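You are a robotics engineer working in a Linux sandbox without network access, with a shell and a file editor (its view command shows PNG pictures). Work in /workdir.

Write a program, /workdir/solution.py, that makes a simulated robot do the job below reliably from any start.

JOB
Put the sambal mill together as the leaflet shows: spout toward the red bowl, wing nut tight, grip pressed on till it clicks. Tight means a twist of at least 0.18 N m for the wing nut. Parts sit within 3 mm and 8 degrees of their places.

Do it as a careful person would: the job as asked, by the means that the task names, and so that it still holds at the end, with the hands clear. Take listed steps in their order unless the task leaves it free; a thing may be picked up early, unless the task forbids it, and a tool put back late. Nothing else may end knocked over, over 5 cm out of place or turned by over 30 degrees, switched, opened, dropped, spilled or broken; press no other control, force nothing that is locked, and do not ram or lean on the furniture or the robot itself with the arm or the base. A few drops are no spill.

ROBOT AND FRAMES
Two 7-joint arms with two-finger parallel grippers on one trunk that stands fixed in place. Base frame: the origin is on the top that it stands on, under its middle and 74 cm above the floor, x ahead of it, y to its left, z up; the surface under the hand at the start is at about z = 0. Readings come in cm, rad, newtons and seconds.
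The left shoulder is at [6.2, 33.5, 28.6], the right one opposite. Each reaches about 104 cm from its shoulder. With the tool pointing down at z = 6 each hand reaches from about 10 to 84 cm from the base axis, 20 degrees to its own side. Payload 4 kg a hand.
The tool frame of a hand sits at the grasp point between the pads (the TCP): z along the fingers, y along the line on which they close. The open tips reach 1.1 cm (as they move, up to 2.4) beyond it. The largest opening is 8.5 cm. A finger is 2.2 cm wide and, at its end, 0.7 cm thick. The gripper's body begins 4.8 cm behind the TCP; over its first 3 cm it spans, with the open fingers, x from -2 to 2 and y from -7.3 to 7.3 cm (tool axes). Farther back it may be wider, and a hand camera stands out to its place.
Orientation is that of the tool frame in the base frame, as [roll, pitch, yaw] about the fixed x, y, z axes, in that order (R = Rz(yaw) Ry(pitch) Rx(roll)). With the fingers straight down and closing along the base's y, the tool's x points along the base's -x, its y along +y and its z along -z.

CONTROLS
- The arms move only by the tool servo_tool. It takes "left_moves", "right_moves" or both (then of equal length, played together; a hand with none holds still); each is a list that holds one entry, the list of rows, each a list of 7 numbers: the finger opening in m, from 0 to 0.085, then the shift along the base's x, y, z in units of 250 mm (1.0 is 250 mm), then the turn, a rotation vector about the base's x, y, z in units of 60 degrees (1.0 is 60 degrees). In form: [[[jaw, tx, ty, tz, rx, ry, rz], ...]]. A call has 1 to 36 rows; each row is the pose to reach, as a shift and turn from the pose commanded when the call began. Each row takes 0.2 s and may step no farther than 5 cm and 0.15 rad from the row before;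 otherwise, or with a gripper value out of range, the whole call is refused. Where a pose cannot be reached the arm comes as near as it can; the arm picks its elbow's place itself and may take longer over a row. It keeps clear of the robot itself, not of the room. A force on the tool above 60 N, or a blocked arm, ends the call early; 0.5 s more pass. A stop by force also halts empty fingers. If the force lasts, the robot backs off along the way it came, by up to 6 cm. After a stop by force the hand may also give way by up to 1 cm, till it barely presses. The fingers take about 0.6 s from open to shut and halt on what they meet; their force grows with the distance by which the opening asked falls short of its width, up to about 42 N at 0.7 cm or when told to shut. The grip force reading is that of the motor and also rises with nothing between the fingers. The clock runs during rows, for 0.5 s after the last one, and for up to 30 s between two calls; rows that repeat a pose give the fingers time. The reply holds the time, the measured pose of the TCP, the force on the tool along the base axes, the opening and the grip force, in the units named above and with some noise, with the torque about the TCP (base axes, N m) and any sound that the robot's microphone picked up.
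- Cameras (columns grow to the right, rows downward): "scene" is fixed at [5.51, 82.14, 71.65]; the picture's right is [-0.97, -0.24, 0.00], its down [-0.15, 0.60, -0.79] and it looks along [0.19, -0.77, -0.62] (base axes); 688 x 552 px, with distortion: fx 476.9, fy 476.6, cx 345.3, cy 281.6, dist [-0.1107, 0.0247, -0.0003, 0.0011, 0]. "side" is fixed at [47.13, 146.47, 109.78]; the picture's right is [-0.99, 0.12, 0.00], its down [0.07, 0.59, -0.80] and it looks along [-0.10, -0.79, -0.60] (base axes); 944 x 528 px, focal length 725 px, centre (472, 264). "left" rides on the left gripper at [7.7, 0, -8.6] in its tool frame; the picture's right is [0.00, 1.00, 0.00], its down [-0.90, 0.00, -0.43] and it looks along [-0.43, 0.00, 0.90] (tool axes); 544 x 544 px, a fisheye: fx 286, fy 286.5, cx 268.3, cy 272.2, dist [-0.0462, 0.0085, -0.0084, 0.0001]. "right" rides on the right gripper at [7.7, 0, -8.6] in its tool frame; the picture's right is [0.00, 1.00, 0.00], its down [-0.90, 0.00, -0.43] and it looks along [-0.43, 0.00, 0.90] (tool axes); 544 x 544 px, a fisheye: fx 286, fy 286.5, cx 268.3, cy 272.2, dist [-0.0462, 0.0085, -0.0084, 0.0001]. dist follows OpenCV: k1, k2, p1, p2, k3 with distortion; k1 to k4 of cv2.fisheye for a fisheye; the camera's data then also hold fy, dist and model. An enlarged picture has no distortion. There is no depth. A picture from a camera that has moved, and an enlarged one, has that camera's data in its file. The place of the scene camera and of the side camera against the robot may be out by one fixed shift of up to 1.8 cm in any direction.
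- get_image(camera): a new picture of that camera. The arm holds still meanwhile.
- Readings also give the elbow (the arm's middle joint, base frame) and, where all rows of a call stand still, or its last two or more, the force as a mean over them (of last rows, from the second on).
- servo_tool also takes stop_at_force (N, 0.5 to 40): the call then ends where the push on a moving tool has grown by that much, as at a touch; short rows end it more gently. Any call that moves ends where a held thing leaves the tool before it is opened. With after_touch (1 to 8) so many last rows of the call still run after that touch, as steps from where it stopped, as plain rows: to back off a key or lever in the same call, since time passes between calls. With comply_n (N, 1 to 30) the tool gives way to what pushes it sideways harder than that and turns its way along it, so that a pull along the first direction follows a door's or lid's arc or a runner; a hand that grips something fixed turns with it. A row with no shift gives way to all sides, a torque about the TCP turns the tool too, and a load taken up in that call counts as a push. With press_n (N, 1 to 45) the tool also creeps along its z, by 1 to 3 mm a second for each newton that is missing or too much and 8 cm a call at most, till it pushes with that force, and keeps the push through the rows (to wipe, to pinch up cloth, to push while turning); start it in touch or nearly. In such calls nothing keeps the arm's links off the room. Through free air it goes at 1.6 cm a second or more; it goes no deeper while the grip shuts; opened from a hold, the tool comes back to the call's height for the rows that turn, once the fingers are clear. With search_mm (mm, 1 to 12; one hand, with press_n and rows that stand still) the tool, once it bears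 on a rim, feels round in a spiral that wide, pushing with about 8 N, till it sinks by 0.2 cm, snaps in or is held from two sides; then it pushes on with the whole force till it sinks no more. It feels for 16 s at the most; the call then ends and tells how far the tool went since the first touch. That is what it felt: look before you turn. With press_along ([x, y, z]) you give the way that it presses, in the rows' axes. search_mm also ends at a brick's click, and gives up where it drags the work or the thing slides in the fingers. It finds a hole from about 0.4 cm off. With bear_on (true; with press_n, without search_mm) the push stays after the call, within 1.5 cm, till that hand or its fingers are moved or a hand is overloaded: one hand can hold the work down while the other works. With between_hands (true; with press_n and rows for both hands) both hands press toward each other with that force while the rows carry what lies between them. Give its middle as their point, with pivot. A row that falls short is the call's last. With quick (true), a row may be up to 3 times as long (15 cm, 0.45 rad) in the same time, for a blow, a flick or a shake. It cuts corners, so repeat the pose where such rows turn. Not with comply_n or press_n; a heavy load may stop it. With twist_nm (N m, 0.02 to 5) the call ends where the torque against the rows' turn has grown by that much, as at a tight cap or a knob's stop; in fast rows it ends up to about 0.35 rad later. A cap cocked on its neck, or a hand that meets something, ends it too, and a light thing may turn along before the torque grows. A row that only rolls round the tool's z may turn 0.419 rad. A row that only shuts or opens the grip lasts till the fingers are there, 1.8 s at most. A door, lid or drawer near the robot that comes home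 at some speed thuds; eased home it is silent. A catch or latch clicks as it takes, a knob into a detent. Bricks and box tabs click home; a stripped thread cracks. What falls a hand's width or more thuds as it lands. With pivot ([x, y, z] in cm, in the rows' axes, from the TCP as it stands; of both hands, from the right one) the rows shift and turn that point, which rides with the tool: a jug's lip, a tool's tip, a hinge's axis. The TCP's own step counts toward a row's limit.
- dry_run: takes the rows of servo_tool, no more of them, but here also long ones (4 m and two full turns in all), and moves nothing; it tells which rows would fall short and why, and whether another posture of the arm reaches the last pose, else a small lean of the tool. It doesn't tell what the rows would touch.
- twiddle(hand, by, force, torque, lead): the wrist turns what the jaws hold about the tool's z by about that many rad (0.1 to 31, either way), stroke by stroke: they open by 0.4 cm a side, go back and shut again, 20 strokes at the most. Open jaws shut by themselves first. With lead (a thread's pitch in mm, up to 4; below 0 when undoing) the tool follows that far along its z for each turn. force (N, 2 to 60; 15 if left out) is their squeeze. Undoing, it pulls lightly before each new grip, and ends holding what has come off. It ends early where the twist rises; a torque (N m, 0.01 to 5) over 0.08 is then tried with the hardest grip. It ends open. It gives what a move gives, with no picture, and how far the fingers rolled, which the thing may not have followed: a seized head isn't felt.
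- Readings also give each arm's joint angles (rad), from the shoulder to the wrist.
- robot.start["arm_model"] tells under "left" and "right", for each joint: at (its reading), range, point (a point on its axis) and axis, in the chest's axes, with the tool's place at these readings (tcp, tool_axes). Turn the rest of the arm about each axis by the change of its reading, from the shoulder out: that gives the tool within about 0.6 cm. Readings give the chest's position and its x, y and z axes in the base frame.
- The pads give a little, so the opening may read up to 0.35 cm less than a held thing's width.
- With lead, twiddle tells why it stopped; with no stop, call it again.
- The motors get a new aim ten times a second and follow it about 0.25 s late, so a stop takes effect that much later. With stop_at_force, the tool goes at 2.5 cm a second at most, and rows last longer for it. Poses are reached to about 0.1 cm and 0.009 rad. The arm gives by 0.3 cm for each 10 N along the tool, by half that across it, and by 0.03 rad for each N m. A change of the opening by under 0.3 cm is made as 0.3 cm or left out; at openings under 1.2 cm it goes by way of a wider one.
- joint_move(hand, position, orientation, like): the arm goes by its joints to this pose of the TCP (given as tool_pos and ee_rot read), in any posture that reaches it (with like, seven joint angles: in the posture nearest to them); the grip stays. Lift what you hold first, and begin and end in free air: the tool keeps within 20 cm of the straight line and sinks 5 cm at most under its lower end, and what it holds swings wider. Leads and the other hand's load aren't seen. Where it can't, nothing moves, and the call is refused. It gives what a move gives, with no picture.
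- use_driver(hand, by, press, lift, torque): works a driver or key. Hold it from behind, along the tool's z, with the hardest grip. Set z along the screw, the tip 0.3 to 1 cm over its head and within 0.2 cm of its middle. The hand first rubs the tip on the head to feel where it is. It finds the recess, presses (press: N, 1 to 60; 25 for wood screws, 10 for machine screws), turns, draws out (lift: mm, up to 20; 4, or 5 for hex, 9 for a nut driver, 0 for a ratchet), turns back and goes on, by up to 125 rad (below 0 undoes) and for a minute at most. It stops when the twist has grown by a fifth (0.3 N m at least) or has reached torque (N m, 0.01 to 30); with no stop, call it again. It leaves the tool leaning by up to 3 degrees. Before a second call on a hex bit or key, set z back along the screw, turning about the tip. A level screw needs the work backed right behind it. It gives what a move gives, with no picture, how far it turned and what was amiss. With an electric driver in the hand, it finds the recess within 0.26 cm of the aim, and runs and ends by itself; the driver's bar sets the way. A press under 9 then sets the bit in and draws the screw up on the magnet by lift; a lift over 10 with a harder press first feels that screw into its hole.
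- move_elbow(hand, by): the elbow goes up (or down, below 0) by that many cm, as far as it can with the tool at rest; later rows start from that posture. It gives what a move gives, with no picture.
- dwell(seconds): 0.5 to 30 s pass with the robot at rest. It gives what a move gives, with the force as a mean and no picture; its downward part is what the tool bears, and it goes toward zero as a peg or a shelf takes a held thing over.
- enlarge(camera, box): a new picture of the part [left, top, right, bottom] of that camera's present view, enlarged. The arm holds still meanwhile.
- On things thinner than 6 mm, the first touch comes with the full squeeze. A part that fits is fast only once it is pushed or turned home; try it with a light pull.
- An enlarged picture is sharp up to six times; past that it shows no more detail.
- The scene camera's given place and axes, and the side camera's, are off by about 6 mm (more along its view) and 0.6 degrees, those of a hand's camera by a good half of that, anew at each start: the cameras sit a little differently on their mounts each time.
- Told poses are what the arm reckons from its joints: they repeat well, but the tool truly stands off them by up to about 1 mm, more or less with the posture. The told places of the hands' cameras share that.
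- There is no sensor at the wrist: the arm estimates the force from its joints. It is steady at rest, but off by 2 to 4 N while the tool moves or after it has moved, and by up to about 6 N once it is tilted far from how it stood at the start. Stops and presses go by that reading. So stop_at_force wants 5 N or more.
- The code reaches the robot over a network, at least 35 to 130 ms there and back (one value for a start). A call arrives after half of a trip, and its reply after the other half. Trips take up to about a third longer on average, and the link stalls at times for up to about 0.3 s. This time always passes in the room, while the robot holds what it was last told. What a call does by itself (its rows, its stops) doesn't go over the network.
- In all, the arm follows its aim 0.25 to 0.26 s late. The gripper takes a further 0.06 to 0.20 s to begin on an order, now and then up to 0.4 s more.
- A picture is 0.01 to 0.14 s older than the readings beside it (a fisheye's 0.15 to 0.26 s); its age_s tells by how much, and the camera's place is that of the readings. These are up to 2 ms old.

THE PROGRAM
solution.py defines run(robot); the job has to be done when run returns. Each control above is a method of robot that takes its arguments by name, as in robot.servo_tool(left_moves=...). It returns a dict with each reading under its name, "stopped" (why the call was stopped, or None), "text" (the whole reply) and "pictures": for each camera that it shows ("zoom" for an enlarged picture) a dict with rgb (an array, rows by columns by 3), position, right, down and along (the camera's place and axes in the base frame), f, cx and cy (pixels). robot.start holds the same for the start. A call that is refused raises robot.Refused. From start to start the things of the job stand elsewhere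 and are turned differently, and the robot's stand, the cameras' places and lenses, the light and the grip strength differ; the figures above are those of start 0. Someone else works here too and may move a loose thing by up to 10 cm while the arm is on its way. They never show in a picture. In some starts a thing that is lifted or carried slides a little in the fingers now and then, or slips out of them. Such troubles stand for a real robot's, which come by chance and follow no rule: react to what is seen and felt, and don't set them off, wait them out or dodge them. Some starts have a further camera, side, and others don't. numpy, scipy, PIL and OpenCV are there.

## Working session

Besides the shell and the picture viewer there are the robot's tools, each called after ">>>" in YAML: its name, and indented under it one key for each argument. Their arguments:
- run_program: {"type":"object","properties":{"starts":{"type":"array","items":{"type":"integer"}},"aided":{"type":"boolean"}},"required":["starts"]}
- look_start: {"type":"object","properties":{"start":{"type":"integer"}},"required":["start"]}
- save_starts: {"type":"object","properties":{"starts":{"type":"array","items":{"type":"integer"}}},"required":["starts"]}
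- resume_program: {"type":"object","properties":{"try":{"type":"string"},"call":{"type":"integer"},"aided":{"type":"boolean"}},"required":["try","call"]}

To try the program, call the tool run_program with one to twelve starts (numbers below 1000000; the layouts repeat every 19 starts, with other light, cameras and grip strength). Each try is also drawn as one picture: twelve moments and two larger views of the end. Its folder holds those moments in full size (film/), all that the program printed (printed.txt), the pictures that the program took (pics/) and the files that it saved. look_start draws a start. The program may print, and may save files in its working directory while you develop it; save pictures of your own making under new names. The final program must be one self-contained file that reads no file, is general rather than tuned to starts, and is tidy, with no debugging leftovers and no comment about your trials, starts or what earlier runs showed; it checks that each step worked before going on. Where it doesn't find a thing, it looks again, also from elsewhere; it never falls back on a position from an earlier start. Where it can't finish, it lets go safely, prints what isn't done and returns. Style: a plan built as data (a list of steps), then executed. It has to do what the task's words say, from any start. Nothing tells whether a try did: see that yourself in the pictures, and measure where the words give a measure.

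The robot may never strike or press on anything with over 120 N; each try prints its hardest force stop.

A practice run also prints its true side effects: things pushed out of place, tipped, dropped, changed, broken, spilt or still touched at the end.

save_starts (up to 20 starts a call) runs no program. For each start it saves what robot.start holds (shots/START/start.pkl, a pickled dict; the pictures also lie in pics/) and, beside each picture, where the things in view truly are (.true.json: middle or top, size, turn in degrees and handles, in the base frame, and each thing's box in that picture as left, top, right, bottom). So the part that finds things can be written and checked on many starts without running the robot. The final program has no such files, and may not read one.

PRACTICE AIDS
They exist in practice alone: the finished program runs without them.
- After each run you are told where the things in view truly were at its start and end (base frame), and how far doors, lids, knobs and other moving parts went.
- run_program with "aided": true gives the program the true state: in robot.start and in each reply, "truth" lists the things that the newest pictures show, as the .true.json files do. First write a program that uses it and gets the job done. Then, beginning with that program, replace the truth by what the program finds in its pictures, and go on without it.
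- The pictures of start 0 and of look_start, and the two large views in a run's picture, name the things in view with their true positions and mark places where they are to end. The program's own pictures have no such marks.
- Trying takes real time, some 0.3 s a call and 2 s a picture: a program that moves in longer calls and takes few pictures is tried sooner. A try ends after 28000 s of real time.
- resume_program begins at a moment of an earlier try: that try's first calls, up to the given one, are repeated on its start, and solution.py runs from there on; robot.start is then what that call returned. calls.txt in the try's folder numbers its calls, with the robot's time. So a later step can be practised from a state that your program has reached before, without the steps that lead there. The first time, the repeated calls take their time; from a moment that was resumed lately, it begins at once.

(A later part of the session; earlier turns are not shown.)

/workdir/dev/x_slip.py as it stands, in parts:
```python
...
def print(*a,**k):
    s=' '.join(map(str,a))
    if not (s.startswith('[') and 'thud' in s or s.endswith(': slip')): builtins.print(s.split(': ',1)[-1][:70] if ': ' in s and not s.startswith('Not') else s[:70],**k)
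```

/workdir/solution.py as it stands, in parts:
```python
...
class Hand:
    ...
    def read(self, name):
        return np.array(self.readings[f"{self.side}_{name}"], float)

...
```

```bash
cd /workdir; grep -n "IDENT upper burr \[ 31" -B8 -A50 runs/033_start97/log.txt | cut -c1-200
```

```text
199-== upper burr on the spacer rss 267 cpu 132
200-[223 504s] l joint  [41.18 33.4  44.9 ]  F [ 0.4 -1.3  0. ] Mz 0.0 w 3.31 
201-[224 506s] l joint  [34.95 46.56 42.58]  F [-0.8 -0.2  0.2] Mz -0.01 w 3.31 
202-[225 513s] r joint  [ 17.08 -16.98  39.06]  F [ 1.3 -1.1  0.5] Mz -0.03 w 8.52 
203-[228 516s] l joint  [35.   46.52 42.59]  F [-0.8 -0.2  0.2] Mz 0.0 w 3.31 
204-[229 518s] r joint  [ 31.94 -18.06  29.76]  F [ 0.3 -0.9 -1.2] Mz 0.23 w 8.52 
205-[232 525s] l joint  [35.   46.52 42.59]  F [-0.8 -0.2  0.2] Mz 0.0 w 3.31 
206-[233 531s] r joint  [19.57 -9.21 18.53]  F [0.4 0.8 0.3] Mz -0.15 w 8.52 
207: IDENT upper burr [ 31. -18.] 269 | upper26 upper58 hoppe21 upper28 | upper burr [ 28.43 -16.89   3.91] tilt 109 ([32.9, -17.2, 2.4], 109) 17s
208-[236 551s] l joint  [35.   46.52 42.59]  F [-0.7 -0.2  0.3] Mz -0.01 w 3.31 
209-[237 552s] r servo  [19.58 -9.22 18.53]  F [0.4 0.9 0.3] Mz -0.15 w 3.91 
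210-[238 557s] r joint  [ 36.  -17.6  19.8]  F [1.9 0.1 0. ] Mz 0.03 w 3.91 
211-[239 558s] r joint  [ 35.99 -17.62  12.75]  F [ 0.  -0.5  0. ] Mz 0.14 w 3.91 
212-    fit sight upper burr [-0.04 -0.03  0.01] [ 0. -0. -0.] sup 0.87
213-[242 562s] r servo {'stop_at_force': 9.0} [ 34.9  -17.43   9.42]  F [-0.3  0.6 -0.5] Mz 0.14 w 3.91 
214-    fit sight upper burr [ 0.01 -0.04  0.03] [-0. -0.  0.] sup 0.84
215-[244 564s] r servo {'stop_at_force': 9.0} [ 33.94 -17.32   6.57]  F [-1.1 -0.7  0.5] Mz 0.2 w 3.91 
216-    fit sight upper burr [-0.05  0.09  0.01] [0. 0. 0.] sup 0.79
217-[246 567s] r servo {'stop_at_force': 9.0} [ 33.32 -17.21   4.61]  F [ 0.6 -0.3  0.6] Mz 0.07 w 3.91 stopped in row 7 (right hand): the force on the tool changed by as much as was asked; the comman
218-  TROUBLE the right hand did not get to its place (stopped in row 7 (right hand): the force on the tool changed by as much as was asked; the commanded pose now lies on the row's line, as far along
219-[247 569s] r servo  [ 36.02 -17.59  13.25]  F [-0.6 -1.5 -1.9] Mz -0.25 w 3.91 
220-== upper burr on the spacer rss 267 cpu 156
221-[248 577s] l joint  [35.   46.52 42.59]  F [-0.7 -0.2  0.2] Mz -0.01 w 3.31 
222-[249 578s] r servo  [ 36.04 -17.56  13.2 ]  F [-0.6 -1.2 -1.9] Mz -0.17 w 3.91 
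223-[250 588s] r joint  [ 38.11 -17.94  11.81]  F [ 1.9 -1.4  1. ] Mz 0.08 w 3.91 
224-    fit sight upper burr [ 0.1  -0.07  0.01] [0.  0.  1.2] sup 0.86
225-[253 591s] r servo {'stop_at_force': 9.0} [ 36.47 -17.57   8.85]  F [1.  0.7 0.5] Mz 0.13 w 3.91 
226-    fit sight upper burr [-0.02 -0.01  0.01] [-0.  0. -0.] sup 0.86
227-[255 594s] r servo {'stop_at_force': 9.0} [ 34.81 -17.34   6.27]  F [ 0.8 -1.6  0.3] Mz 0.1 w 3.91 
228-    fit sight upper burr [-0.03  0.05 -0.02] [-0.  0.  0.] sup 0.93
229-[257 596s] r servo {'stop_at_force': 9.0} [ 33.61 -17.17   4.39]  F [3.  0.2 5. ] Mz 0.26 w 4.01 
230-[258 597s] r servo {'stop_at_force': 9.0} [ 33.6  -17.17   4.4 ]  F [4.6 0.3 7.6] Mz 0.31 w 4.01 
231-    fit sight upper burr [0.01 0.06 0.02] [-0.   0.   1.2] sup 0.92
232-[260 598s] r servo  [ 33.39 -17.13   4.31]  F [1.4 0.3 9.6] Mz 0.08 w 2.47 
233-[261 600s] r servo  [ 33.31 -17.12   6.01] z=5.61 F [-0.5 -0.1 -5.3] Mz -0.12 w 2.4 
234-[262 601s] r servo  [ 33.41 -17.12  13.12] z=12.73 F [-1.   1.9 -3.9] Mz -0.03 w 2.4 
235-[263 612s] r joint  [ 11.35 -15.03  26.2 ] z=21.22 F [-0.2  0.1 -0.4] Mz -0.04 w 2.4 
236-[264 614s] r joint  [ 11.33 -15.03  11.2 ] z=6.22 F [-1.   0.9 -0.5] Mz 0.09 w 2.4 
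237-[265 616s] r servo {'stop_at_force': 7.0} [ 11.3  -15.04   8.8 ] z=3.82 F [-0.1 -0.4  1. ] Mz 0.13 w 2.4 
238-[266 622s] r servo {'stop_at_force': 7.0} [ 11.29 -14.98   6.18] z=1.20 F [0.6 0.7 0.7] Mz 0.09 w 2.4 stopped in row 26 (right hand): the force on the tool changed by as much as was asked; the com
239-  TRUTH moved upper burr [10.8, -16.9, 5.3] -> [10.9, -15.1, 4.7] -80.0
240-[267 623s] r servo  [ 11.29 -14.98   6.17]  F [0.3 0.7 3.9] Mz 0.05 w 3.29 
241-[268 625s] r servo  [13.14 -7.58 11.  ]  F [0.5 0.7 0.8] Mz -0.06 w 3.29 
242-[269 626s] l joint  [35.   46.52 42.59]  F [-0.8  0.   0.2] Mz -0.01 w 3.31 
243-[270 630s] r joint  [ 4.04 -8.18 43.  ]  F [ 0.2 -0.1 -2.8] Mz -0.04 w 3.29 
244-[271 633s] r joint  [ -2.5  -15.33  36.59]  F [ 0.2 -0.6 -2. ] Mz 0.09 w 3.29 
245-[275 639s] l joint  [35.   46.52 42.59]  F [-0.8 -0.2  0.2] Mz -0.01 w 3.31 
246-[276 648s] r joint  [ 14.97 -17.46  27.96]  F [-0.7 -1.  -1.1] Mz 0.01 w 3.29 
247- IDENT upper burr [ 12. -15.] 146 | upper84 upper35 hoppe17 upper81 | upper burr err 0.01,0 6s
248-[279 660s] r joint  [ 34.97 -46.52  42.56]  F [-0.6  0.  -0.8] Mz 0.01 w 3.29 
249-[280 661s] l servo  [35.   46.52 42.59]  F [-0.8 -0.2  0.1] Mz 0.0 w 4.03 
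250-[281 667s] l joint  [28.99 -6.99 26.18]  F [ 0.  -0.3  1.5] Mz -0.03 w 4.03 
251-[282 670s] l joint  [ 10.86 -15.08  16.97]  F [ 0.1 -0.9  0.5] Mz 0.07 w 4.03 
252-    fit sight upper burr [-0.11 -0.03  0.02] [0.  0.  0.1] sup 0.85
253-[285 674s] l servo {'stop_at_force': 9.0} [ 10.74 -15.12  13.47]  F [-0.8 -0.4  0.3] Mz 0.18 w 4.03 
254-    fit sight upper burr [ 0.06 -0.01 -0.  ] [0. 0. 0.] sup 0.83
255-[287 676s] l servo {'stop_at_force': 9.0} [ 10.81 -15.15  10.47]  F [-0.2 -0.2 -0.3] Mz 0.04 w 4.03 
256-    fit sight upper burr [-0.01 -0.02 -0.  ] [ 0.  0. -0.] sup 0.83
257-[289 678s] l servo {'stop_at_force': 9.0} [ 10.86 -15.18   8.02]  F [-0.3  0.6  0.5] Mz 0.07 w 4.03 
```

```bash
cd /workdir; cat src/40* src/75*
```

```text
# ---------------------------------------------------------------- the mill and its parts
# Each thing's frame lies on its axis, at its underside. The mill's y points at the bowl.

# Colours are ranges of log red/green and of log blue/green, less those of the table; so shadows hardly matter.
GREY, YELLOW, BROWN = ((-0.2, 0.1), (0.04, 0.3)), ((0, 0.6), (-1.5, -0.15)), ((0.16, 1), (-0.5, 0.1))
GREEN, BLUE = ((-2, -0.2), (-1, 0.12)), ((-2, -0.2), (0.2, 2))
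RED, PURPLE = ((0.45, 3), (-1, 0.25)), ((0.25, 2), (0.3, 2))
SPECK = ((-0.2, 0.16), (-0.15, 0.3), (0.035, 9))     # no colour, but fine detail


@dataclass(eq=False)
class Thing:
    name: str
    colour: tuple
    shape: Shape
    bulk: list               # drums (x, radius, bottom, top, perhaps a bore) that enclose it
    period: float = 0.0      # the turn about z after which it is the same; 0 if it is round
    box: tuple = None        # the corners of a box that belongs to its bulk
    falls: tuple = ()        # (pitch, roll) in degrees of the ways that it may lie other than upright
    level: float = 0.7       # the height at which its colour shows best

    def obstacles(self, pose):
        return ([drum(pose @ frame((x, 0, 0)), *size) for x, *size in self.bulk]
                + ([box(pose, *self.box)] if self.box else []))

    def points(self):
        return np.vstack([solid.edges(99 * UP, 1.0)[:, 0] for solid in self.shape.solids + self.shape.plain])

    def foot(self, pose):
        """The point under its middle, level with its lowest point."""
        points = apply(pose, self.points())
        return np.r_[(points.min(axis=0) + points.max(axis=0))[:2] / 2, points[:, 2].min()]

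    def resting(self, pitch=0, roll=0):
        """Its pose on the table, tipped by so many degrees, with its middle over the origin."""
        pose = frame(pitch=pitch * DEG, roll=roll * DEG)
        return shifted(pose, -self.foot(pose))

    def balls(self):
        return np.array([(x, 0, (bottom + top) / 2, np.hypot(radius, (top - bottom) / 2))
                         for x, radius, bottom, top, *_ in self.bulk])

    def outline(self):
        """Points round the thing."""
        corners = grid(*zip(*self.box)) if self.box else []
        return np.array(corners + [(x + radius * np.cos(a), radius * np.sin(a), z) for x, radius, *heights in self.bulk
                                   for z in heights[:2] for a in np.arange(8) * np.pi / 4])

    def turns(self, step=15 * DEG):
        """The turns about z that leave it as it is."""
        return np.arange(0, 2 * np.pi - 1e-6, self.period or step)


@dataclass(eq=False, kw_only=True)
class Part(Thing):
    holds: list
    spare_holds: list = ()   # good only for moving it to a better place
    pinches: list = ()       # (point, closing direction, width) by which to take it when it has fallen over


@dataclass
class Hold:
    tool: np.ndarray         # in the part's frame
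    width: float
    cost: float


def holds(at, width, yaws, lean=0, back=0.0, aside=0.0, cost=0.0):
    """Holds that touch the point at with the pads' point back from the tips and aside from the middle."""
    return [Hold(pointing_down(at, yaw * DEG, lean * DEG) @ frame((-aside, 0, back - fingertip(width))), width, cost)
            for yaw in yaws]


def leaning(at, width, yaws, leans=(18, -18, 32, -32, -46, -58), cost=0.3):
    """Holds that lean either way, with the lower corner of the fingertips just beside the point at."""
    return [hold for lean in leans for yaw in yaws
            for hold in holds(apply(frame(at, yaw * DEG), (0.25 / np.tan(lean * DEG), 0, 0)), width, [yaw], lean,
                              aside=1.1 * np.sign(lean), cost=cost + abs(lean) / 50)]


def level_holds(part, place):
    """Holds that close level on a fallen part, above the table and clear of the rest of it."""
    found = []
    for at, across, width in part.pinches:
        (x, y, z), across = apply(place, at), place[:3, :3] @ across
        if abs(across[2]) < 0.35:
            where = ((x, y, max(z - 0.8, 0.15)), width * np.hypot(*across[:2]),
                     bearing(across) / DEG + np.array([90, 270]))
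            found += holds(*where, cost=0.5) + leaning(*where, np.outer((18, 32, 46, 58, 68), (1, -1)).flat)

    def clear(hold):
        fingers = carry(hold.tool, hand_balls(hold.width))
        return all(np.all(obstacle(fingers[:, :3]) > fingers[:, 3] - 0.4) for obstacle in part.obstacles(place))

    return [Hold(inverse(place) @ hold.tool, hold.width, hold.cost) for hold in found if clear(hold)]


def on_wall(some, at, slope, yaws):
    """Holds moved from the origin to a sloping wall at the point at, and to other places round the part's axis."""
    return [Hold(frame(yaw=yaw * DEG) @ frame(at, roll=-slope * DEG) @ hold.tool, hold.width, hold.cost)
            for hold in some for yaw in yaws]


def by_faces(radius, thickness, yaws, leans=()):
    """Holds that close along the axis of a part that lies on its side, with the fingertips so far from that axis."""
    some = holds(ORIGIN, thickness, [0, 180], cost=0.5) + leaning(ORIGIN, thickness, [0, 180], leans)
    return on_wall(some, (0, radius, thickness / 2), 90, yaws)


ORIGIN = (0, 0, 0)
ALL_ROUND = range(0, 360, 15)
ACROSS = np.array([0.0, 1.0, 0.0])
DIAMETERS = [frame(yaw=yaw)[:3, 1] for yaw in AROUND[:12:3]]
SIXTH = 60 * DEG
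SPINDLE_TOP = 20.85
CRANK_PIN = np.array([10.0, 0, 0])
HEX_TURN = frame(yaw=np.pi / 2)

MILL = Thing(
    "mill base", GREEN,
    Shape([block((-5.9, -6.37, 0), (5.9, 6.37, 0.9)), tube(0, 3.4, 4.9, 5.5),
           Turned([(0, 5.5), (0.955, 5.5), (0.955, 7.9), (0.83, 8.1), (0, 8.1)], 6, HEX_TURN),
           Turned([(0, 8.1), (0.4, 8.1), (0.4, 20.62), (0.24, SPINDLE_TOP), (0, SPINDLE_TOP)], soft=(2,))]
          + [tube(0, 0.48, 0.9, 1.36, sides=6, at=frame(at, np.pi / 2))
             for at in grid((-4.7, 4.7), (-5.32, 5.32), [0])],
          plain=[Turned([(0, 0.9), (3.3, 0.9), (1.9, 2.2), (1.9, 4.9), (0, 4.9)])]),
    [(0, 3.4, 0, 5.5), (0, 1.1, 0, 8.1), (0, 0.4, 0, SPINDLE_TOP)], np.pi, ((-5.9, -6.4, 0), (5.9, 6.4, 1.4)))

PAN = Part(
    "spouted pan", GREY,
    Shape([Turned([(0, 0), (5.26, 0), (5.51, 2.38), (5.26, 2.38), (5.0, 0.36), (0, 0.36)], notch=1.5),
           block((5.0, -1.33, 0), (9.2, 1.33, 0.34))]
          + [Slab([(5.2, 0), (9.2, 0), (9.2, 1.0), (5.2, 2.3)], 1.33 * y, 1.6 * y) for y in (-1, 1)],
          holes=[tube(0, 1.0, 0, 0.36, sides=6)], plain=[block((-1.5, -1.5, 0), (5.1, 1.5, 0.36))]),
    [(0, 5.5, 0, 2.4, 4.9), (0, 5.3, 0, 0.4), (7.6, 2.3, 0, 2.0)], 2 * np.pi,
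    holds=on_wall(holds(ORIGIN, 0.4, [0, 180]) + leaning(ORIGIN, 0.4, [0, 180], (18, -18), 0),
                  (0, 5.2, 0.6), 6, range(-30, 211, 15))
    + holds((8.4, 0, 0.15), 3.2, [0], 10, aside=1.1, cost=0.8) + holds((8.2, 0, 0.15), 3.2, [0], 25, aside=1.1, cost=1),
    spare_holds=on_wall(leaning(ORIGIN, 0.4, [0, 180], (-32, -46)), (0, 5.2, 0.6), 6, range(-30, 211, 30))
    + leaning((7.6, 0, 0.15), 3.2, [0, 180]))

LOWER_BURR = Part(
    "lower burr", GREY,
    Shape([Turned([(0, 0), (2.8, 0), (2.8, 3.0), (1.18, 3.0), (1.18, 2.7), (0, 2.7)])],
          holes=[tube(0, 1.0, 0, 2.3, sides=6), tube(0, 0.45, 2.3, 2.7)]),
    [(0, 2.8, 0, 3.0)], falls=[(90, 0), (180, 0)],
    holds=holds((0, 0, 1.9), 5.5, ALL_ROUND, 39, back=1.0)
    + holds((0, 0, 1.9), 5.5, ALL_ROUND, -39, back=1.0, cost=0.5),
    spare_holds=holds((0, 0, 0.6), 5.5, ALL_ROUND) + leaning((0, 0, 0.6), 5.5, ALL_ROUND[::2])
    + holds((0, 0, 1.9), 5.5, ALL_ROUND, cost=1.0) + by_faces(1.3, 3.0, ALL_ROUND),
    pinches=[((0, 0, 1.5), across, 5.5) for across in DIAMETERS])

SPACER = Part(
    "brass spacer", YELLOW, Shape([tube(0.45, 1.1, 0, 0.6)]), [(0, 1.1, 0, 0.6)], falls=[(90, 0)],
    holds=holds((0, 0, 0.3), 2.15, ALL_ROUND, 39, back=0.5, aside=0.5)
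    + leaning((0, 0, -0.2), 2.15, ALL_ROUND, (39, -39)) + leaning((0, 0, 0.06), 2.15, ALL_ROUND, (39, -39), 1.0),
    spare_holds=holds((0, 0, 0.12), 2.15, ALL_ROUND) + leaning((0, 0, 0.1), 2.15, ALL_ROUND[::2]),
    pinches=[((0, 0, 0.3), ACROSS, 2.15)])

UPPER_BURR = Part(
    "upper burr", GREY,
    Shape([Turned([(0, 0), (2.8, 0), (2.8, 1.6), (2.255, 1.6), (2.255, 2.4), (1.25, 2.4), (1.25, 7.8), (0, 7.8)]),
           tube(0, 0.805, 7.8, 9.4, sides=6)], holes=[tube(0, 0.45, 0, 9.4)]),
    [(0, 2.8, 0, 2.4), (0, 1.25, 2.4, 6), (0, 1.25, 6, 9.4)], SIXTH, falls=[(104, 0)],
    holds=holds((0, 0, 5.6), 2.5, ALL_ROUND) + leaning((0, 0, 4.8), 2.5, ALL_ROUND, (32, -32, -50, -70)),
    spare_holds=by_faces(1.5, 2.4, ALL_ROUND), pinches=[((0, 0, 4.6), ACROSS, 2.5), ((0, 0, 0.8), ACROSS, 5.6)])

HOPPER = Part(
    "hopper", GREY,
    Shape([Turned([(2.35, 0), (2.71, 0), (2.71, 2.0), (4.82, 5.3), (4.82, 5.8),
                   (4.51, 5.8), (4.51, 5.3), (2.35, 2.1)])]),
    [(0, 2.75, 0, 2.3), (0, 3.3, 2.3, 3.1), (0, 3.9, 3.1, 4.0), (0, 4.82, 4.0, 5.8)],
    falls=[(68, 0), (180, 0)], level=4.5,
    holds=on_wall(holds(ORIGIN, 0.7, [0, 180]), (0, 3.6, 3.8), 30, ALL_ROUND),
    pinches=[((0, 0, 1.0), across, 5.4) for across in DIAMETERS])

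CRANK = Part(
    "crank", GREEN,
    Shape([tube(0, 1.54, 0, 1.6), block((1.0, -0.7, 0), (9.5, 0.7, 1.0)), tube(0, 1.18, 0, 1.0, at=frame(CRANK_PIN)),
           Turned([(0, 1.0), (0.4, 1.0), (0.4, 2.82), (0.29, 3.0), (0, 3.0)], at=frame(CRANK_PIN), soft=(2,))],
          holes=[tube(0, 0.842, 0, 1.6, sides=6)]),
    [(0, 1.55, 0, 1.6), *[(x, 0.95, 0, 1.0) for x in np.arange(2, 9, 1.3)], (10, 1.2, 0, 1.0), (10, 0.4, 0, 3.0)],
    2 * np.pi, falls=[(0, 90), (0, -90)],
    holds=holds((3.1, 0, 0.15), 1.6, [0, 180]) + leaning((3.4, 0, 0.15), 1.6, [0, 180], (18, -18, 32, -32)),
    spare_holds=leaning((4.8, 0, 0.15), 1.6, [0, 180]) + leaning((0, 0, 0.15), 2.9, [-30, 30, 150, 210], cost=1.0)
    + leaning((10, 0, 1.15), 0.8, ALL_ROUND[::2], cost=1.5),
    pinches=[((x, 0, 0.5), UP, 1.0) for x in (3.2, 4.8, 7.2)])

WASHER = Part(
    "nylon washer", SPECK, Shape([tube(0.45, 1.46, 0, 0.9)]), [(0, 1.46, 0, 0.9)], falls=[(90, 0)],
    holds=holds((0, 0, 0.15), 2.9, ALL_ROUND), spare_holds=leaning((0, 0, 0.15), 2.9, ALL_ROUND[::2]),
    pinches=[((0, 0, 0.45), ACROSS, 2.9)])

WING = [(0.8, 0.17), (1.6, 0.4), (2.02, 1.77), (1.85, 2.08), (1.18, 2.08), (0.78, 1.4)]
NUT = Part(
    "wing nut", SPECK,
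    Shape([tube(0.43, 0.9, 0, 1.4)] + [Slab(WING, -0.17, 0.17, frame(yaw=yaw)) for yaw in (0, np.pi)]),
    [(0, 0.9, 0, 1.4), (-1.4, 0.65, 0, 2.1), (1.4, 0.65, 0, 2.1)], np.pi, falls=[(18, 90), (-18, 90)],
    holds=holds((0, 0, 0.3), 1.8, [0, 180]),
    spare_holds=leaning((0, 0, 0.15), 1.8, [0, 180, -20, 20, 160, 200]) + leaning((0, 0, 0.6), 4.0, [90, 270], cost=0.8)
    + by_faces(0.45, 1.4, [0, 180], (18, -18, 32, -32)))

GRIP = Part(
    "crank grip", BROWN,
    Shape([Turned([(0, 0), (1.18, 0), (1.19, 2.0), (1.5, 4.54), (1.26, 5.55), (1.0, 5.8), (0, 5.8)],
                  soft=(2, 3, 4, 5))]),
    [(0, 1.2, 0, 2.8), (0, 1.5, 2.8, 5.8)], falls=[(86, 0)],
    holds=holds((0, 0, 2.9), 3.0, ALL_ROUND) + leaning((0, 0, 3.2), 3.0, ALL_ROUND, (18, -18, 32, -32)),
    spare_holds=leaning((0, 0, 3.2), 3.0, ALL_ROUND, (-46, -58, -70)),
    pinches=[((0, 0, 4.0), ACROSS, 3.0), ((0, 0, 1.2), ACROSS, 2.4), ((0, 0, 2.9), UP, 5.8)])

PARTS = [PAN, LOWER_BURR, SPACER, UPPER_BURR, HOPPER, CRANK, WASHER, NUT, GRIP]

BOWL = Thing(
    "red bowl", RED,
    Shape([Turned([(0, 0), (2.6, 0), (4.0, 1.8), (4.55, 4.1), (4.2, 4.1), (3.7, 1.9), (2.4, 0.4), (0, 0.4)],
                  soft=(2, 5, 6))]),
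    [(0, 3.5, 0, 1), (0, 4.2, 1, 2), (0, 4.6, 2, 4.1)], level=2.5)

PEGS = [(-2.8, 0, 1.6), (2.8, 0, 1.6)]      # where the spacer and the washer wait on the board
PEG_BOARD = Thing("peg board", BLUE, Shape([block((-5.5, -2.5, 0), (5.5, 2.5, 0.7))]),
                  [(x, 0.7, 0, z) for x, _, z in PEGS], np.pi, ((-5.5, -2.5, 0), (5.5, 2.5, 0.7)))

TUB = Shape([block((-9.8, -6.8, 7.7), (9.8, 6.8, 8))], plain=[block((-9.5, -6.5, 0), (9.5, 6.5, 7))])
TUBS = [Thing(name, colour, TUB, [], np.pi, ((-10.3, -7.3, 0), (10.3, 7.3, 8)), level=8.0)
        for name, colour in (("chilli tub", RED), ("shallot tub", PURPLE))]

LEAFLET = Thing("leaflet", GREY, Shape([Slab([(0, 0.1), (14.9, 26.4), (14.95, 26.4)], -21, 21)]), [], 2 * np.pi,
                ((6, -21.5, 0), (26, 21.5, 11)))


# ---------------------------------------------------------------- finding things on the table

CELL = 0.5
FLOOR_PLAN = np.stack(np.meshgrid(np.arange(-45, 85, CELL), np.arange(-80, 90, CELL), 0.0, indexing="ij"), -1)[:, :, 0]
NEAR_ROBOT = np.linalg.norm(FLOOR_PLAN - (15, 0, 0), axis=-1) < 42


def lay_out(view, height, table):
    """Lay the view over the floor plan at some height: give the pixels, where it shows them, and their colours."""
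    if height not in view.plans:
        points = FLOOR_PLAN + height * UP
        pixels = view.project(points).astype(np.float32)
        shown = view.frames(pixels) & (np.linalg.norm(points - view.eye, axis=-1) < 2.2 * (view.eye[2] - height))
        shown[shown] = in_sight(view.eye, points[shown], view.blockers)
        logs = np.log(cv2.GaussianBlur(view.rgb, (0, 0), 1.2) + 6)
        detail = cv2.GaussianBlur(np.abs(logs[..., 1] - cv2.GaussianBlur(logs[..., 1], (0, 0), 2)), (0, 0), 2)
        colours = sample(np.dstack([logs[..., ::2] - logs[..., 1:2], detail]), pixels)
        if np.any(shown & table):
            colours -= np.median(colours[shown & table], axis=0)
        view.plans[height] = pixels, shown, colours
    return view.plans[height]


def silhouettes(view, places):
    """A mask of the picture that covers the things at these places."""
    mask = np.zeros(view.rgb.shape[:2], np.uint8)
    for thing, pose in places.items():
        for solid in thing.shape.solids + thing.shape.plain:
            points = apply(pose, solid.edges(apply(inverse(pose), view.eye), 1.5)[:, 0])
            cv2.fillConvexPoly(mask, cv2.convexHull(view.project(points).astype(np.int32)), 255)
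    return cv2.dilate(mask, np.ones((7, 7), np.uint8))


def colour_votes(views, thing, table, places):
    """For each point of the floor plan: how many views show the thing's colour, and how many show anything unknown."""
    votes = np.zeros((2,) + table.shape, int)
    for view in views:
        pixels, shown, colours = lay_out(view, thing.level, table)
        shown = shown & (sample(silhouettes(view, places), pixels) == 0)
        alike = [(low < colours[..., k]) & (colours[..., k] < high) for k, (low, high) in enumerate(thing.colour)]
        votes += [shown & np.all(alike, axis=0), shown]
    return votes


def patches(views, thing, table, zone, places):
    """The points of each patch in a zone of the table that has the thing's colour, the likeliest in size first."""
    hits, seen = colour_votes(views, thing, table, places)
    labels, count = ndimage.label(ndimage.binary_dilation(table & (hits > 0.55 * seen)))
    expected = np.prod(np.ptp(thing.outline(), axis=0)[:2] + CELL) / CELL ** 2
    found = []
    for patch in (labels == k + 1 for k in range(count)):
        if patch.sum() > 0.25 * expected and np.any(patch & zone):
            points = FLOOR_PLAN[patch]
            odd = np.abs(np.log([len(points) / expected,
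                                 np.ptp(points, axis=0).max() / CELL / np.sqrt(expected)])).sum()
            found.append((odd - np.log(hits[patch].max()), points))
    return [patch for _, patch in sorted(found, key=lambda one: one[0])]


def match(thing, rests, reach, views, screens, plane=np.eye(3)):
    """Fit the thing near one of the poses in which it may rest, turned any way about the vertical."""
    found = []
    for rest in rests:
        points = apply(rest, thing.outline())
        middle = (points.min(axis=0) + points.max(axis=0)) / 2
        tipped = rest[2, 2] < 0.99
        period = 2 * np.pi if tipped else thing.period
        turns = np.linspace(0, period, 1 + int(period * np.ptp(points, axis=0)[:2].max() / 1.3), endpoint=False)
        for turn in turns:
            pose = frame(middle, turn) @ shifted(rest, -middle)
            found.append((*search(thing.shape, pose, views, reach, steps=int(np.clip(reach / 0.3, 4, 14)),
                                  screens=screens, plane=plane), period))
    free = np.abs(plane[:2]).max(axis=0)
    fits = [refine(thing.shape, pose, views, np.r_[free, 0, 0, 0.2 * bool(period)], 0.5, screens)
            for pose, _, period in sorted(found, key=lambda one: one[1])[-4:]]
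    return max(fits, key=lambda fit: fit.proof)


def densest(share, size):
    """The middle of the square of that size that is filled best, and how well it is."""
    filled = cv2.GaussianBlur(cv2.blur(share.astype(np.float32), (int(size / CELL) | 1,) * 2), (0, 0), 2)
    return FLOOR_PLAN[np.unravel_index(filled.argmax(), filled.shape)], filled.max()


def find_mill(views):
    """The pose of the mill, turned toward the bowl beside it, or None."""
    (green, seen), (red, _) = (colour_votes(views, thing, NEAR_ROBOT, {}) for thing in (MILL, BOWL))
    mill, green = densest(green / np.maximum(seen, 1), 12)
    bowl, red = densest(red / np.maximum(seen, 1) * (np.linalg.norm(FLOOR_PLAN - mill, axis=-1) < 24), 8)
    if min(green, red) < 0.4:
        return None
    guess = frame(mill, bearing(bowl - mill) - np.pi / 2)
    guess = search(MILL.shape, guess, views, 3.0, np.arange(-30, 31, 5) * DEG)[0]
    return refine(MILL.shape, guess, views, slack=0.8).pose


def find_leaflet(views, mill):
    """The leaflet stands somewhere behind the mill and faces it."""
    found = [search(LEAFLET.shape, mill @ frame((20, y, 0)), views, 8, np.arange(-24, 25, 3) * DEG, 10)
             for y in (-16, 0, 16)]
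    return refine(LEAFLET.shape, max(found, key=lambda one: one[1])[0], views, slack=1.2).pose


def table_round(mill, margin=0.0):
    """Which points of the floor plan are on the table that the mill is bolted to, and so far from its edge."""
    return box(mill, (-37, -62, -99), (45, 62, 99))(FLOOR_PLAN) < -margin


def room_round(mill, leaflet):
    """The walls behind and beside the table, and the sheet of the leaflet."""
    return [wall(apply(mill, (45, 0, 0)), -mill[:3, 0]), wall(apply(mill, (0, -79, 0)), mill[:3, 1]),
            box(leaflet @ frame(pitch=29.5 * DEG), (-0.3, -21.5, -2), (4, 21.5, 31)),
            box(leaflet, (10, -21.5, 0), (20, 21.5, 18))]
```

```bash
cd /workdir; cat src/50* src/82*
```

```text
# ---------------------------------------------------------------- pictures

MOUNT = np.array([[0, -0.9026, -0.4305, 7.76], [1, 0, 0, 0], [0, -0.4305, 0.9026, -8.6], [0, 0, 0, 1]])


class Lens:
    """A hand camera; fix is the correction to its told place, in its own axes."""

    def __init__(self, picture):
        self.data = {key: value for key, value in picture.items() if key != "rgb"}
        self.size = picture["rgb"].shape[1::-1]
        self.fix = np.eye(4)


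def to_pixels(data, points):
    """Project points given in a camera's own axes."""
    x, y, z = np.moveaxis(points, -1, 0)
    if data.get("model") == "fisheye":
        off = np.maximum(np.hypot(x, y), 1e-9)
        angle = np.minimum(np.arctan2(off, z), 1.3)
        scale = angle * np.polyval(np.r_[data["dist"][::-1], 1], angle ** 2) / off
    else:
        scale = 1 / np.maximum(z, 1e-3)
    return np.stack([data["f"] * x * scale + data["cx"] - 0.5,
                     data.get("fy", data["f"]) * y * scale + data["cy"] - 0.5], -1)


def in_sight(eye, points, blockers):
    """Which points have none of the balls between them and the eye."""
    if len(points) > 1000:
        return np.concatenate([in_sight(eye, some, blockers) for some in np.array_split(points, len(points) // 500)])
    rays, centres = points - eye, blockers[:, :3] - eye
    nearest = unit(rays) @ centres.T
    depth = np.clip(nearest, 0, np.linalg.norm(rays, axis=1, keepdims=True) - 0.15)
    return ~np.any(np.sum(centres ** 2, axis=1) - 2 * depth * nearest + depth ** 2 < blockers[:, 3] ** 2, axis=1)


class View:
    """One picture from a hand camera, with the balls that may stand in its way."""

    def __init__(self, picture, lens, opening, others=()):
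        self.data, self.lens = picture, lens
        self.rgb = picture["rgb"].astype(np.float32)
        self.told = frame(picture["position"])
        self.told[:3, :3] = Rotation.from_matrix(
            np.array([picture["right"], picture["down"], picture["along"]]).T).as_matrix()
        self.tool = self.told @ inverse(MOUNT)
        own = np.vstack([finger_balls(opening), BODY_BALLS[:13]])
        self.blockers = np.vstack([carry(self.tool, own + (0, 0, 0, 0.06)), *others])
        self._slopes, self.plans = {}, {}

    @property
    def pose(self):
        return self.told @ self.lens.fix

    @property
    def eye(self):
        return self.pose[:3, 3]

    def project(self, points, fix=None):
        pose = self.pose if fix is None else self.pose @ fix
        return to_pixels(self.data, (points - pose[:3, 3]) @ pose[:3, :3])

    def pixel_size(self, point):
        """The length that one pixel covers at a point."""
        across = unit(np.cross(point - self.eye, self.pose[:3, 1]))
        return 0.1 / np.linalg.norm(self.project(point + 0.1 * across) - self.project(point))

    def frames(self, pixels, border=3):
        inside = np.all((pixels > border) & (pixels < np.array(self.rgb.shape[1::-1]) - 1 - border), axis=-1)
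        if self.data.get("model") == "fisheye":
            inside &= np.hypot(pixels[..., 0] - self.data["cx"], pixels[..., 1] - self.data["cy"]) < self.data["f"]
        return inside

    def shows(self, points):
        """Which points are in the picture and not behind the robot."""
        return self.frames(self.project(points)) & in_sight(self.eye, points, self.blockers)

    def slopes(self, blur):
        """Colour gradients along columns and rows, scaled to read as the height of a step."""
        blur = round(max(blur, 1.0) * 2) / 2
        if blur not in self._slopes:
            self._slopes = dict(list(self._slopes.items())[-1:])
            smooth = cv2.GaussianBlur(self.rgb, (0, 0), blur) * float(2.5 * np.hypot(blur, 1) / 8)
            self._slopes[blur] = cv2.Sobel(smooth, cv2.CV_32F, 1, 0), cv2.Sobel(smooth, cv2.CV_32F, 0, 1)
        return self._slopes[blur]


def sample(image, pixels):
    flat = pixels.reshape(-1, 2).astype(np.float32)
    pad = -len(flat) % 1024
    flat = np.vstack([flat, np.zeros((pad, 2), np.float32)]).reshape(-1, 1024, 2)
    values = cv2.remap(image, flat, None, cv2.INTER_LINEAR, borderMode=cv2.BORDER_REPLICATE)
    values = values.reshape((-1,) + image.shape[2:])
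    return values[:len(values) - pad].reshape(pixels.shape[:-1] + image.shape[2:])


# ---------------------------------------------------------------- fitting models to pictures

def visible_edges(shape, pose, view, step, screens=()):
    """The model's edge points that the view should show, their normals in the picture, and how many others hide."""
    eye = apply(inverse(pose), view.eye)
    points, directions = shape.edge_points(eye, step)
    facing = ~shape.hides(points, eye)
    keep = facing & view.shows(apply(pose, points))
    for other, place in screens:
        home = inverse(place)
        keep[keep] = ~other.hides(apply(home @ pose, points[keep]), apply(home, view.eye))
    points, directions = points[keep], directions[keep]
    tangents = view.project(apply(pose, points + 0.01 * directions)) - view.project(apply(pose, points))
    return points, unit(tangents)[:, ::-1] * (1, -1), facing.sum() - keep.sum()


def edge_strength(view, pixels, normals, blur):
    """How clearly an edge runs through each pixel across the given normal, from 0 to 1."""
    across, down = (sample(image, pixels) for image in view.slopes(blur))
    facing = np.sum((across * normals[..., :1] + down * normals[..., 1:]) ** 2, axis=-1)
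    askew = np.sum((across * normals[..., 1:] - down * normals[..., :1]) ** 2, axis=-1)
    return facing / (facing + 6 * askew + 14.0 ** 2)


def search(shape, pose, views, reach, turns=(0.0,), steps=8, screens=(), plane=np.eye(3)):
    """Slide and turn the model in a plane (two axes and its normal); give the best pose and its mean edge strength."""
    ticks = np.linspace(-reach, reach, 2 * steps + 1)
    slides = np.array(grid(ticks, ticks, [0])) @ plane
    best = (0.0, pose)
    for turn in turns:
        turned = nudged(pose, np.r_[0, 0, 0, turn * plane[2]])
        total, count, hidden = np.zeros(len(slides)), 0, 0
        for view in views:
            points, normals, unseen = visible_edges(shape, turned, view, max(0.25, reach / steps), screens)
            every = 1 + len(points) // 160
            points, normals, hidden = points[::every], normals[::every], hidden + unseen / every
            if len(points):
                pixels = view.project(apply(turned, points) + slides[:, None])
                blur = 0.4 * reach / steps / view.pixel_size(pose[:3, 3])
                total += (edge_strength(view, pixels, normals, min(blur, 8)) * view.frames(pixels)).sum(axis=1)
                count += len(points)
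        score = total.max() / max(count, 20, 0.6 * (count + hidden))
        if score > best[0]:
            best = (score, shifted(turned, slides[total.argmax()]))
    return best[1], best[0]


def edges_near(view, pixels, normals, reach):
    """For each point up to three edges along its normal: their offsets and weights."""
    offsets = np.arange(-reach - 1, reach + 2)
    tangents = normals[:, ::-1] * (1, -1)
    spots = (pixels[:, None, None] + normals[:, None, None] * offsets[:, None, None]
             + tangents[:, None, None] * np.array([-3, -1.5, 0, 1.5, 3])[:, None])
    across, down = (sample(image, spots).mean(axis=2) for image in view.slopes(1))
    height = np.linalg.norm(across * normals[:, None, :1] + down * normals[:, None, 1:], axis=-1)
    askew = np.linalg.norm(across * normals[:, None, 1:] - down * normals[:, None, :1], axis=-1)
    before, here, after = height[:, :-2], height[:, 1:-1], height[:, 2:]
    peak = (here >= before) & (here > after) & (here > 5) & (here > 2 * askew[:, 1:-1])
    place = offsets[1:-1] + 0.5 * (before - after) / np.minimum(before - 2 * here + after, -1e-6)
    order = np.argsort(-here * peak, axis=1)[:, :3]
    weight = peak * here ** 2 / (here ** 2 + 14.0 ** 2)
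    return np.take_along_axis(place * peak, order, 1), np.take_along_axis(weight, order, 1)


FLAT = (5, 5, 0, 0, 0, 0.5)
SURE, CLEAR = 0.55, 0.68  # the support from which a fit is believed, and from which no better one is sought


@dataclass
class Fit:
    pose: np.ndarray
    support: float        # the share of the model's visible edges that the pictures bear out
    fixes: list           # for each camera, how it has to be moved in its own axes
    shown: float = 0.0    # the length of those edges
    hidden: float = 0.0   # the length of those that other things hide

    @property
    def proof(self):
        """The support, or less if much of the thing is hidden."""
        return self.support * min(1, self.shown / (0.6 * (self.shown + self.hidden) + 1e-9))


def refine(shape, pose, views, doubt=FLAT, slack=0.25, screens=(), camera_doubt=(0,) * 6, anchor=None):
    """Fit the pose to the edges in the views.

    doubt is how far the pose may be off in x, y, z and the three turns (0 holds it fixed), and camera_doubt
    the same for each camera. An anchor, one of the screens, is taken to be in place and shows the cameras' errors.
    """
    lenses = list(dict.fromkeys(view.lens for view in views))
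    doubts = np.r_[doubt, np.tile(camera_doubt, len(lenses))]
    free = np.flatnonzero(doubts)
    state = np.zeros(len(doubts))

    def matches(view, body, width):
        """For each visible edge point: how its pixel moves with the state, and the edges near it."""
        first = 6 + 6 * lenses.index(view.lens)

        def place(state):
            return nudged(pose, state[:6]) if body is shape else anchor[1]

        def project(points, state):
            return view.project(apply(place(state), points), nudged(np.eye(4), state[first:first + 6]))

        size = view.pixel_size(nudged(pose, state[:6])[:3, 3])
        hiding = [screen for screen in [*screens, (shape, nudged(pose, state[:6]))] if screen[0] is not body]
        step = max(0.08, 7 * size)
        points, normals, hidden = visible_edges(body, place(state), view, step, hiding)
        lengths[:] += np.array([len(points), hidden]) * step * (body is shape)
        if len(points) < 5:
            return None
        pixels, spread = project(points, state), max(width / size / 2, 0.022 / size, 1.0)
        slopes = [np.sum((project(points, state + 1e-4 * np.eye(len(state))[k]) - pixels) * normals, 1) / 1e-4
                  for k in free]
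        return (np.array(slopes).T, *edges_near(view, pixels, normals, int(2 * spread) + 2),
                np.full((len(points), 1), spread), np.full((len(points), 1), body is shape))

    for width in slack * np.array([1, 0.4, 0.15, 0]):
        lengths = np.zeros(2)
        rows = [matches(view, body, width) for view in views for body in [shape] + ([anchor[0]] if anchor else [])]
        if not any(row and row[-1].any() for row in rows):
            return Fit(pose, 0.0, [np.eye(4)] * len(lenses))
        slopes, offsets, weights, spread, own = (np.vstack(column) for column in zip(*filter(None, rows)))
        step = np.zeros(len(free))
        for shrink in (1, 1, 0.8, 0.8, 0.6, 0.6):
            misses = offsets - (slopes @ step)[:, None]
            noise = np.maximum(spread * shrink, 0.9)
            belief = weights * np.exp(-0.5 * (misses / noise) ** 2)
            belief = belief / (belief.sum(axis=1, keepdims=True) + 0.15) / noise ** 2
            normal = slopes.T @ (slopes * belief.sum(axis=1, keepdims=True)) + np.diag(doubts[free] ** -2)
            step = np.linalg.solve(normal, slopes.T @ (belief * offsets).sum(axis=1) - state[free] / doubts[free] ** 2)
        state[free] += step
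    borne_out = np.any((np.abs(misses) < 1.8 * spread) & (weights > 0.15), axis=1)
    return Fit(nudged(pose, state[:6]), float(borne_out[own[:, 0]].mean()),
               [nudged(np.eye(4), step) for step in state[6:].reshape(-1, 6)], *lengths)


# ---------------------------------------------------------------- looking for things

def loose_parts(cell):
    return [part for part in PARTS if part not in cell.mounted + [hand.part for hand in cell.hands]]


def screens_near(cell, spot, without):
    return [(thing.shape, place) for thing, place in cell.places.items()
            if thing not in without and np.linalg.norm(place[:2, 3] - spot[:2]) < 22]


def read_board(cell, view):
    """See which of the small rings are on the peg board, be it on a peg or beside one."""
    board = cell.places[PEG_BOARD]
    on_board = box(board, *PEG_BOARD.box)

    def blueness(points):
        red, _, blue = np.median(sample(view.rgb, view.project(points)), axis=0) + 6
        return np.log(blue / red)

    table = blueness(apply(board, grid(np.linspace(-6, 6, 9), (-4.5, 4.5), [0])))
    for ring, least, most in ((SPACER, -3, -0.35), (WASHER, -0.35, 0.45)):
        for rests, reach in ((PEGS, 0.4), ([(-3, 0, 0.7), (3, 0, 0.7)], 3.0)) * (ring in loose_parts(cell)):
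            fit = match(ring, [board @ frame(rest) for rest in rests], reach, [view], [(PEG_BOARD.shape, board)])
            tint = blueness(apply(fit.pose, ring.outline()[8:] * (0.7, 0.7, 1))) - table
            if fit.support > SURE and least < tint < most and on_board(fit.pose[:3, 3] * (1, 1, 0)) < 0.1:
                cell.places[ring] = fit.pose
                break


def fit_again(thing, pose, views, screens):
    """Fit a thing that may have fallen to several views; it may also lean or lie on something."""
    fit = match(thing, [pose], 1.5, views, screens)
    if fit.proof > 0.85:
        return fit
    tipped = [nudged(fit.pose, tilt * DEG * np.array([0, 0, 0, np.cos(way), np.sin(way), 0]))
              for tilt in (16, 34) for way in AROUND[::3]]
    starts = [shifted(pose, thing.foot(fit.pose) - thing.foot(pose)) for pose in tipped] + [shifted(fit.pose, 0.8 * UP)]
    found = sorted((search(thing.shape, start, views, 2.0, steps=7, screens=screens) for start in starts),
                   key=lambda one: one[1])
    propped = max((refine(thing.shape, start, views, (0.4, 0.4, 0.4, 0.1, 0.1, 0.1), 1.0, screens)
                   for start in [fit.pose, found[-1][0], found[-2][0]]), key=lambda fit: fit.proof)
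    return propped if propped.proof > fit.proof + 0.1 else fit


def identify(cell, wanted, patch, fallen):
    """Take an enlarged picture of a patch, and note which thing it is, if any; the grey parts are told apart by shape.

    What is in doubt, or may have fallen over, has to be borne out by pictures from other sides.
    """
    spot, extent = patch.mean(axis=0), np.ptp(patch, axis=0).max()
    stray = 0.5 * np.ptp(wanted.outline(), axis=0).max() * fallen
    corners = spot + np.array(grid((-1, 1), (-1, 1), [0])) * (0.5 * extent + max(stray, 2.5))
    hand = cell.camera_over(patch + wanted.level * UP)
    if not hand:
        return
    views = [hand.look(np.vstack([corners, corners + wanted.outline()[:, 2].max() * UP]))]
    rivals = [part for part in loose_parts(cell) if part.colour is GREY and wanted.colour in (GREY, SPECK)]
    things = list(dict.fromkeys([wanted] + rivals))
    screens, found = screens_near(cell, spot, things), []
    for thing in things:
        reach = np.clip(0.5 * extent - 0.25 * np.ptp(thing.outline(), axis=0)[:2].min(), max(stray, 2), 6)
        found += [(thing, match(thing, [shifted(thing.resting(*tip), spot)], reach, views, screens))
                  for tip in [(0, 0), *thing.falls * (fallen and thing is wanted)]]
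    for least, enough in ((0.3, 2) if fallen else (0.4, SURE), (0.4, CLEAR), (SURE, SURE)):
        best = max(fit.proof for _, fit in found)
        if not least < best < enough:
            break
        found = [(thing, fit) for thing, fit in found if fit.proof > 0.6 * best]
        views = cell.another_view(np.vstack([apply(fit.pose, thing.outline() * 1.2) for thing, fit in found]), views)
        found = [(thing, fit_again(thing, fit.pose, views, screens)) for thing, fit in found]
    if best >= enough:
        thing, fit = max(found, key=lambda one: (one[1].proof >= enough) * (one[1].proof - 0.45) * one[1].shown)
        cell.places[thing] = fit.pose
        if thing is PEG_BOARD:
            read_board(cell, views[0])


def hunt(cell, things, views, zones, fallen=False):
    """Look for things in the views, and then from new places over one zone of the table after the other."""
    table = table_round(cell.places[MILL], 1.5)
    for obstacle in cell.fixtures + cell.obstacles([LEAFLET]) + [hand.arm.column for hand in cell.hands]:
        table &= obstacle(FLOOR_PLAN + UP) > 0.5
    tried = []
    for zone in zones:
        unseen = zone & table
        while True:
            for thing in things:
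                for _ in range(4):
                    fresh = [] if thing in cell.places else [
                        patch for patch in patches(views, thing, table, zone, cell.places)
                        if not any(other is thing and np.linalg.norm(patch.mean(axis=0) - spot) < 1.5
                                   for other, spot in tried)]
                    if not fresh:
                        break
                    tried.append((thing, fresh[0].mean(axis=0)))
                    identify(cell, thing, fresh[0], fallen)
            if all(thing in cell.places for thing in things):
                return
            unseen &= colour_votes(views, NUT, table, cell.places)[1] < 2
            target, share = densest(unseen, 20)
            if share < 0.08:
                break
            away = np.linalg.norm(FLOOR_PLAN - target, axis=-1)
            hand = cell.camera_over(FLOOR_PLAN[unseen & (away < 22)], anew=True)
            views += [hand.look()] if hand else []
            unseen &= away > 12


def survey(cell, _):
    """Find the mill and the room round it, calibrate the cameras on it, and find everything on the table."""
    views = []
    for turn in (0, 0.35, -0.7, 0.35):
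        for hand in cell.hands:
            hand.shift((0, 0, 3 * abs(turn), 0, 0.5 * turn, turn))
            views.append(hand.look())
        mill = find_mill(views)
        if mill is not None:
            break
    else:
        raise Trouble("the mill and the red bowl are nowhere to be seen")
    cell.places = {MILL: mill, LEAFLET: find_leaflet(views, mill)}
    cell.fixtures, cell.searching = TRUNK + room_round(mill, cell.places[LEAFLET]), True
    for hand in cell.hands:
        cell.make_room(hand)
        views += cell.calibrate(hand)
    things = [*TUBS, BOWL, PEG_BOARD, CRANK, GRIP, PAN, HOPPER, UPPER_BURR, LOWER_BURR, NUT, SPACER, WASHER]
    hunt(cell, things, views, [True])
    cell.searching = False


def look_on_post(cell, part, place):
    """See whether a part that was lost over a post has come to rest on it."""
    post = min(cell.posts(), key=lambda post: np.linalg.norm(post[:2] - place[:2, 3]))
    rests = [frame(post + height * UP) for height in ((2,) if post[2] > 1 else (7, 11, 15, 19))]
    points = np.vstack([apply(rest, part.outline()) for rest in rests])
    for hand in cell.hands:
        cell.make_room(hand)
        tools = viewpoints(points.mean(axis=0), AROUND, (35, 50), (34, 44), [0])
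        cell.take_view(hand, tools, np.zeros(len(tools)))
        fit = match(part, rests, 2.0, [hand.look(points)], cell.screens(part), np.array([UP, 0 * UP, UP]))
        if fit.support > SURE:
            cell.places[part] = fit.pose
            return


def find(cell, part):
    """Make sure that a part's place is known, unless it is in a hand."""
    if part in cell.places or any(hand.part is part for hand in cell.hands):
        return
    last = cell.last_seen.get(part, cell.places[MILL])
    away = np.linalg.norm(FLOOR_PLAN[..., :2] - last[:2, 3], axis=-1)
    cell.searching = True
    try:
        if cell.on_post(last):
            look_on_post(cell, part, last)
        things = [part]
        if part in (SPACER, WASHER):
            things.insert(0, PEG_BOARD)
            cell.lose(PEG_BOARD)
        if part not in cell.places:
            hand = cell.camera_over(FLOOR_PLAN[away < 12], anew=True)
            hunt(cell, things, [hand.look()] if hand else [], [away < 15, away < 35, True], fallen=True)
        if part not in cell.places and not cell.on_post(last):
            look_on_post(cell, part, last)
    finally:
        cell.searching = False
    if part not in cell.places:
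        raise Missing(f"the {part.name} is nowhere to be seen")
```

```bash
cd /workdir; cat src/*.py > solution.py; cp -r src /tmp/src_034; python -c "
import ast;ast.parse(open('solution.py').read())
import solution; print(len(solution.PLAN))"; wc solution.py; grep -nE "truth|open\(|imwrite|pickle|DEV|print\(" solution.py; awk 'length>120' solution.py | wc -l; python -m pyflakes solution.py 2>&1 | head
```

```text
12
  2248  13567 107229 solution.py
2118:                return print(f"The wing nut bears a twist of {cell.twist:.2f} N m.")
2224:            print(f"Clearing the {hand.side} hand: {trouble}")
2239:            print(f"{step.what}: {trouble}")
2246:        print("Not done: " + "; ".join(step.what for step in PLAN[number:]))
2248:        print("The mill is assembled.")
0
python3.13: No module named pyflakes
```

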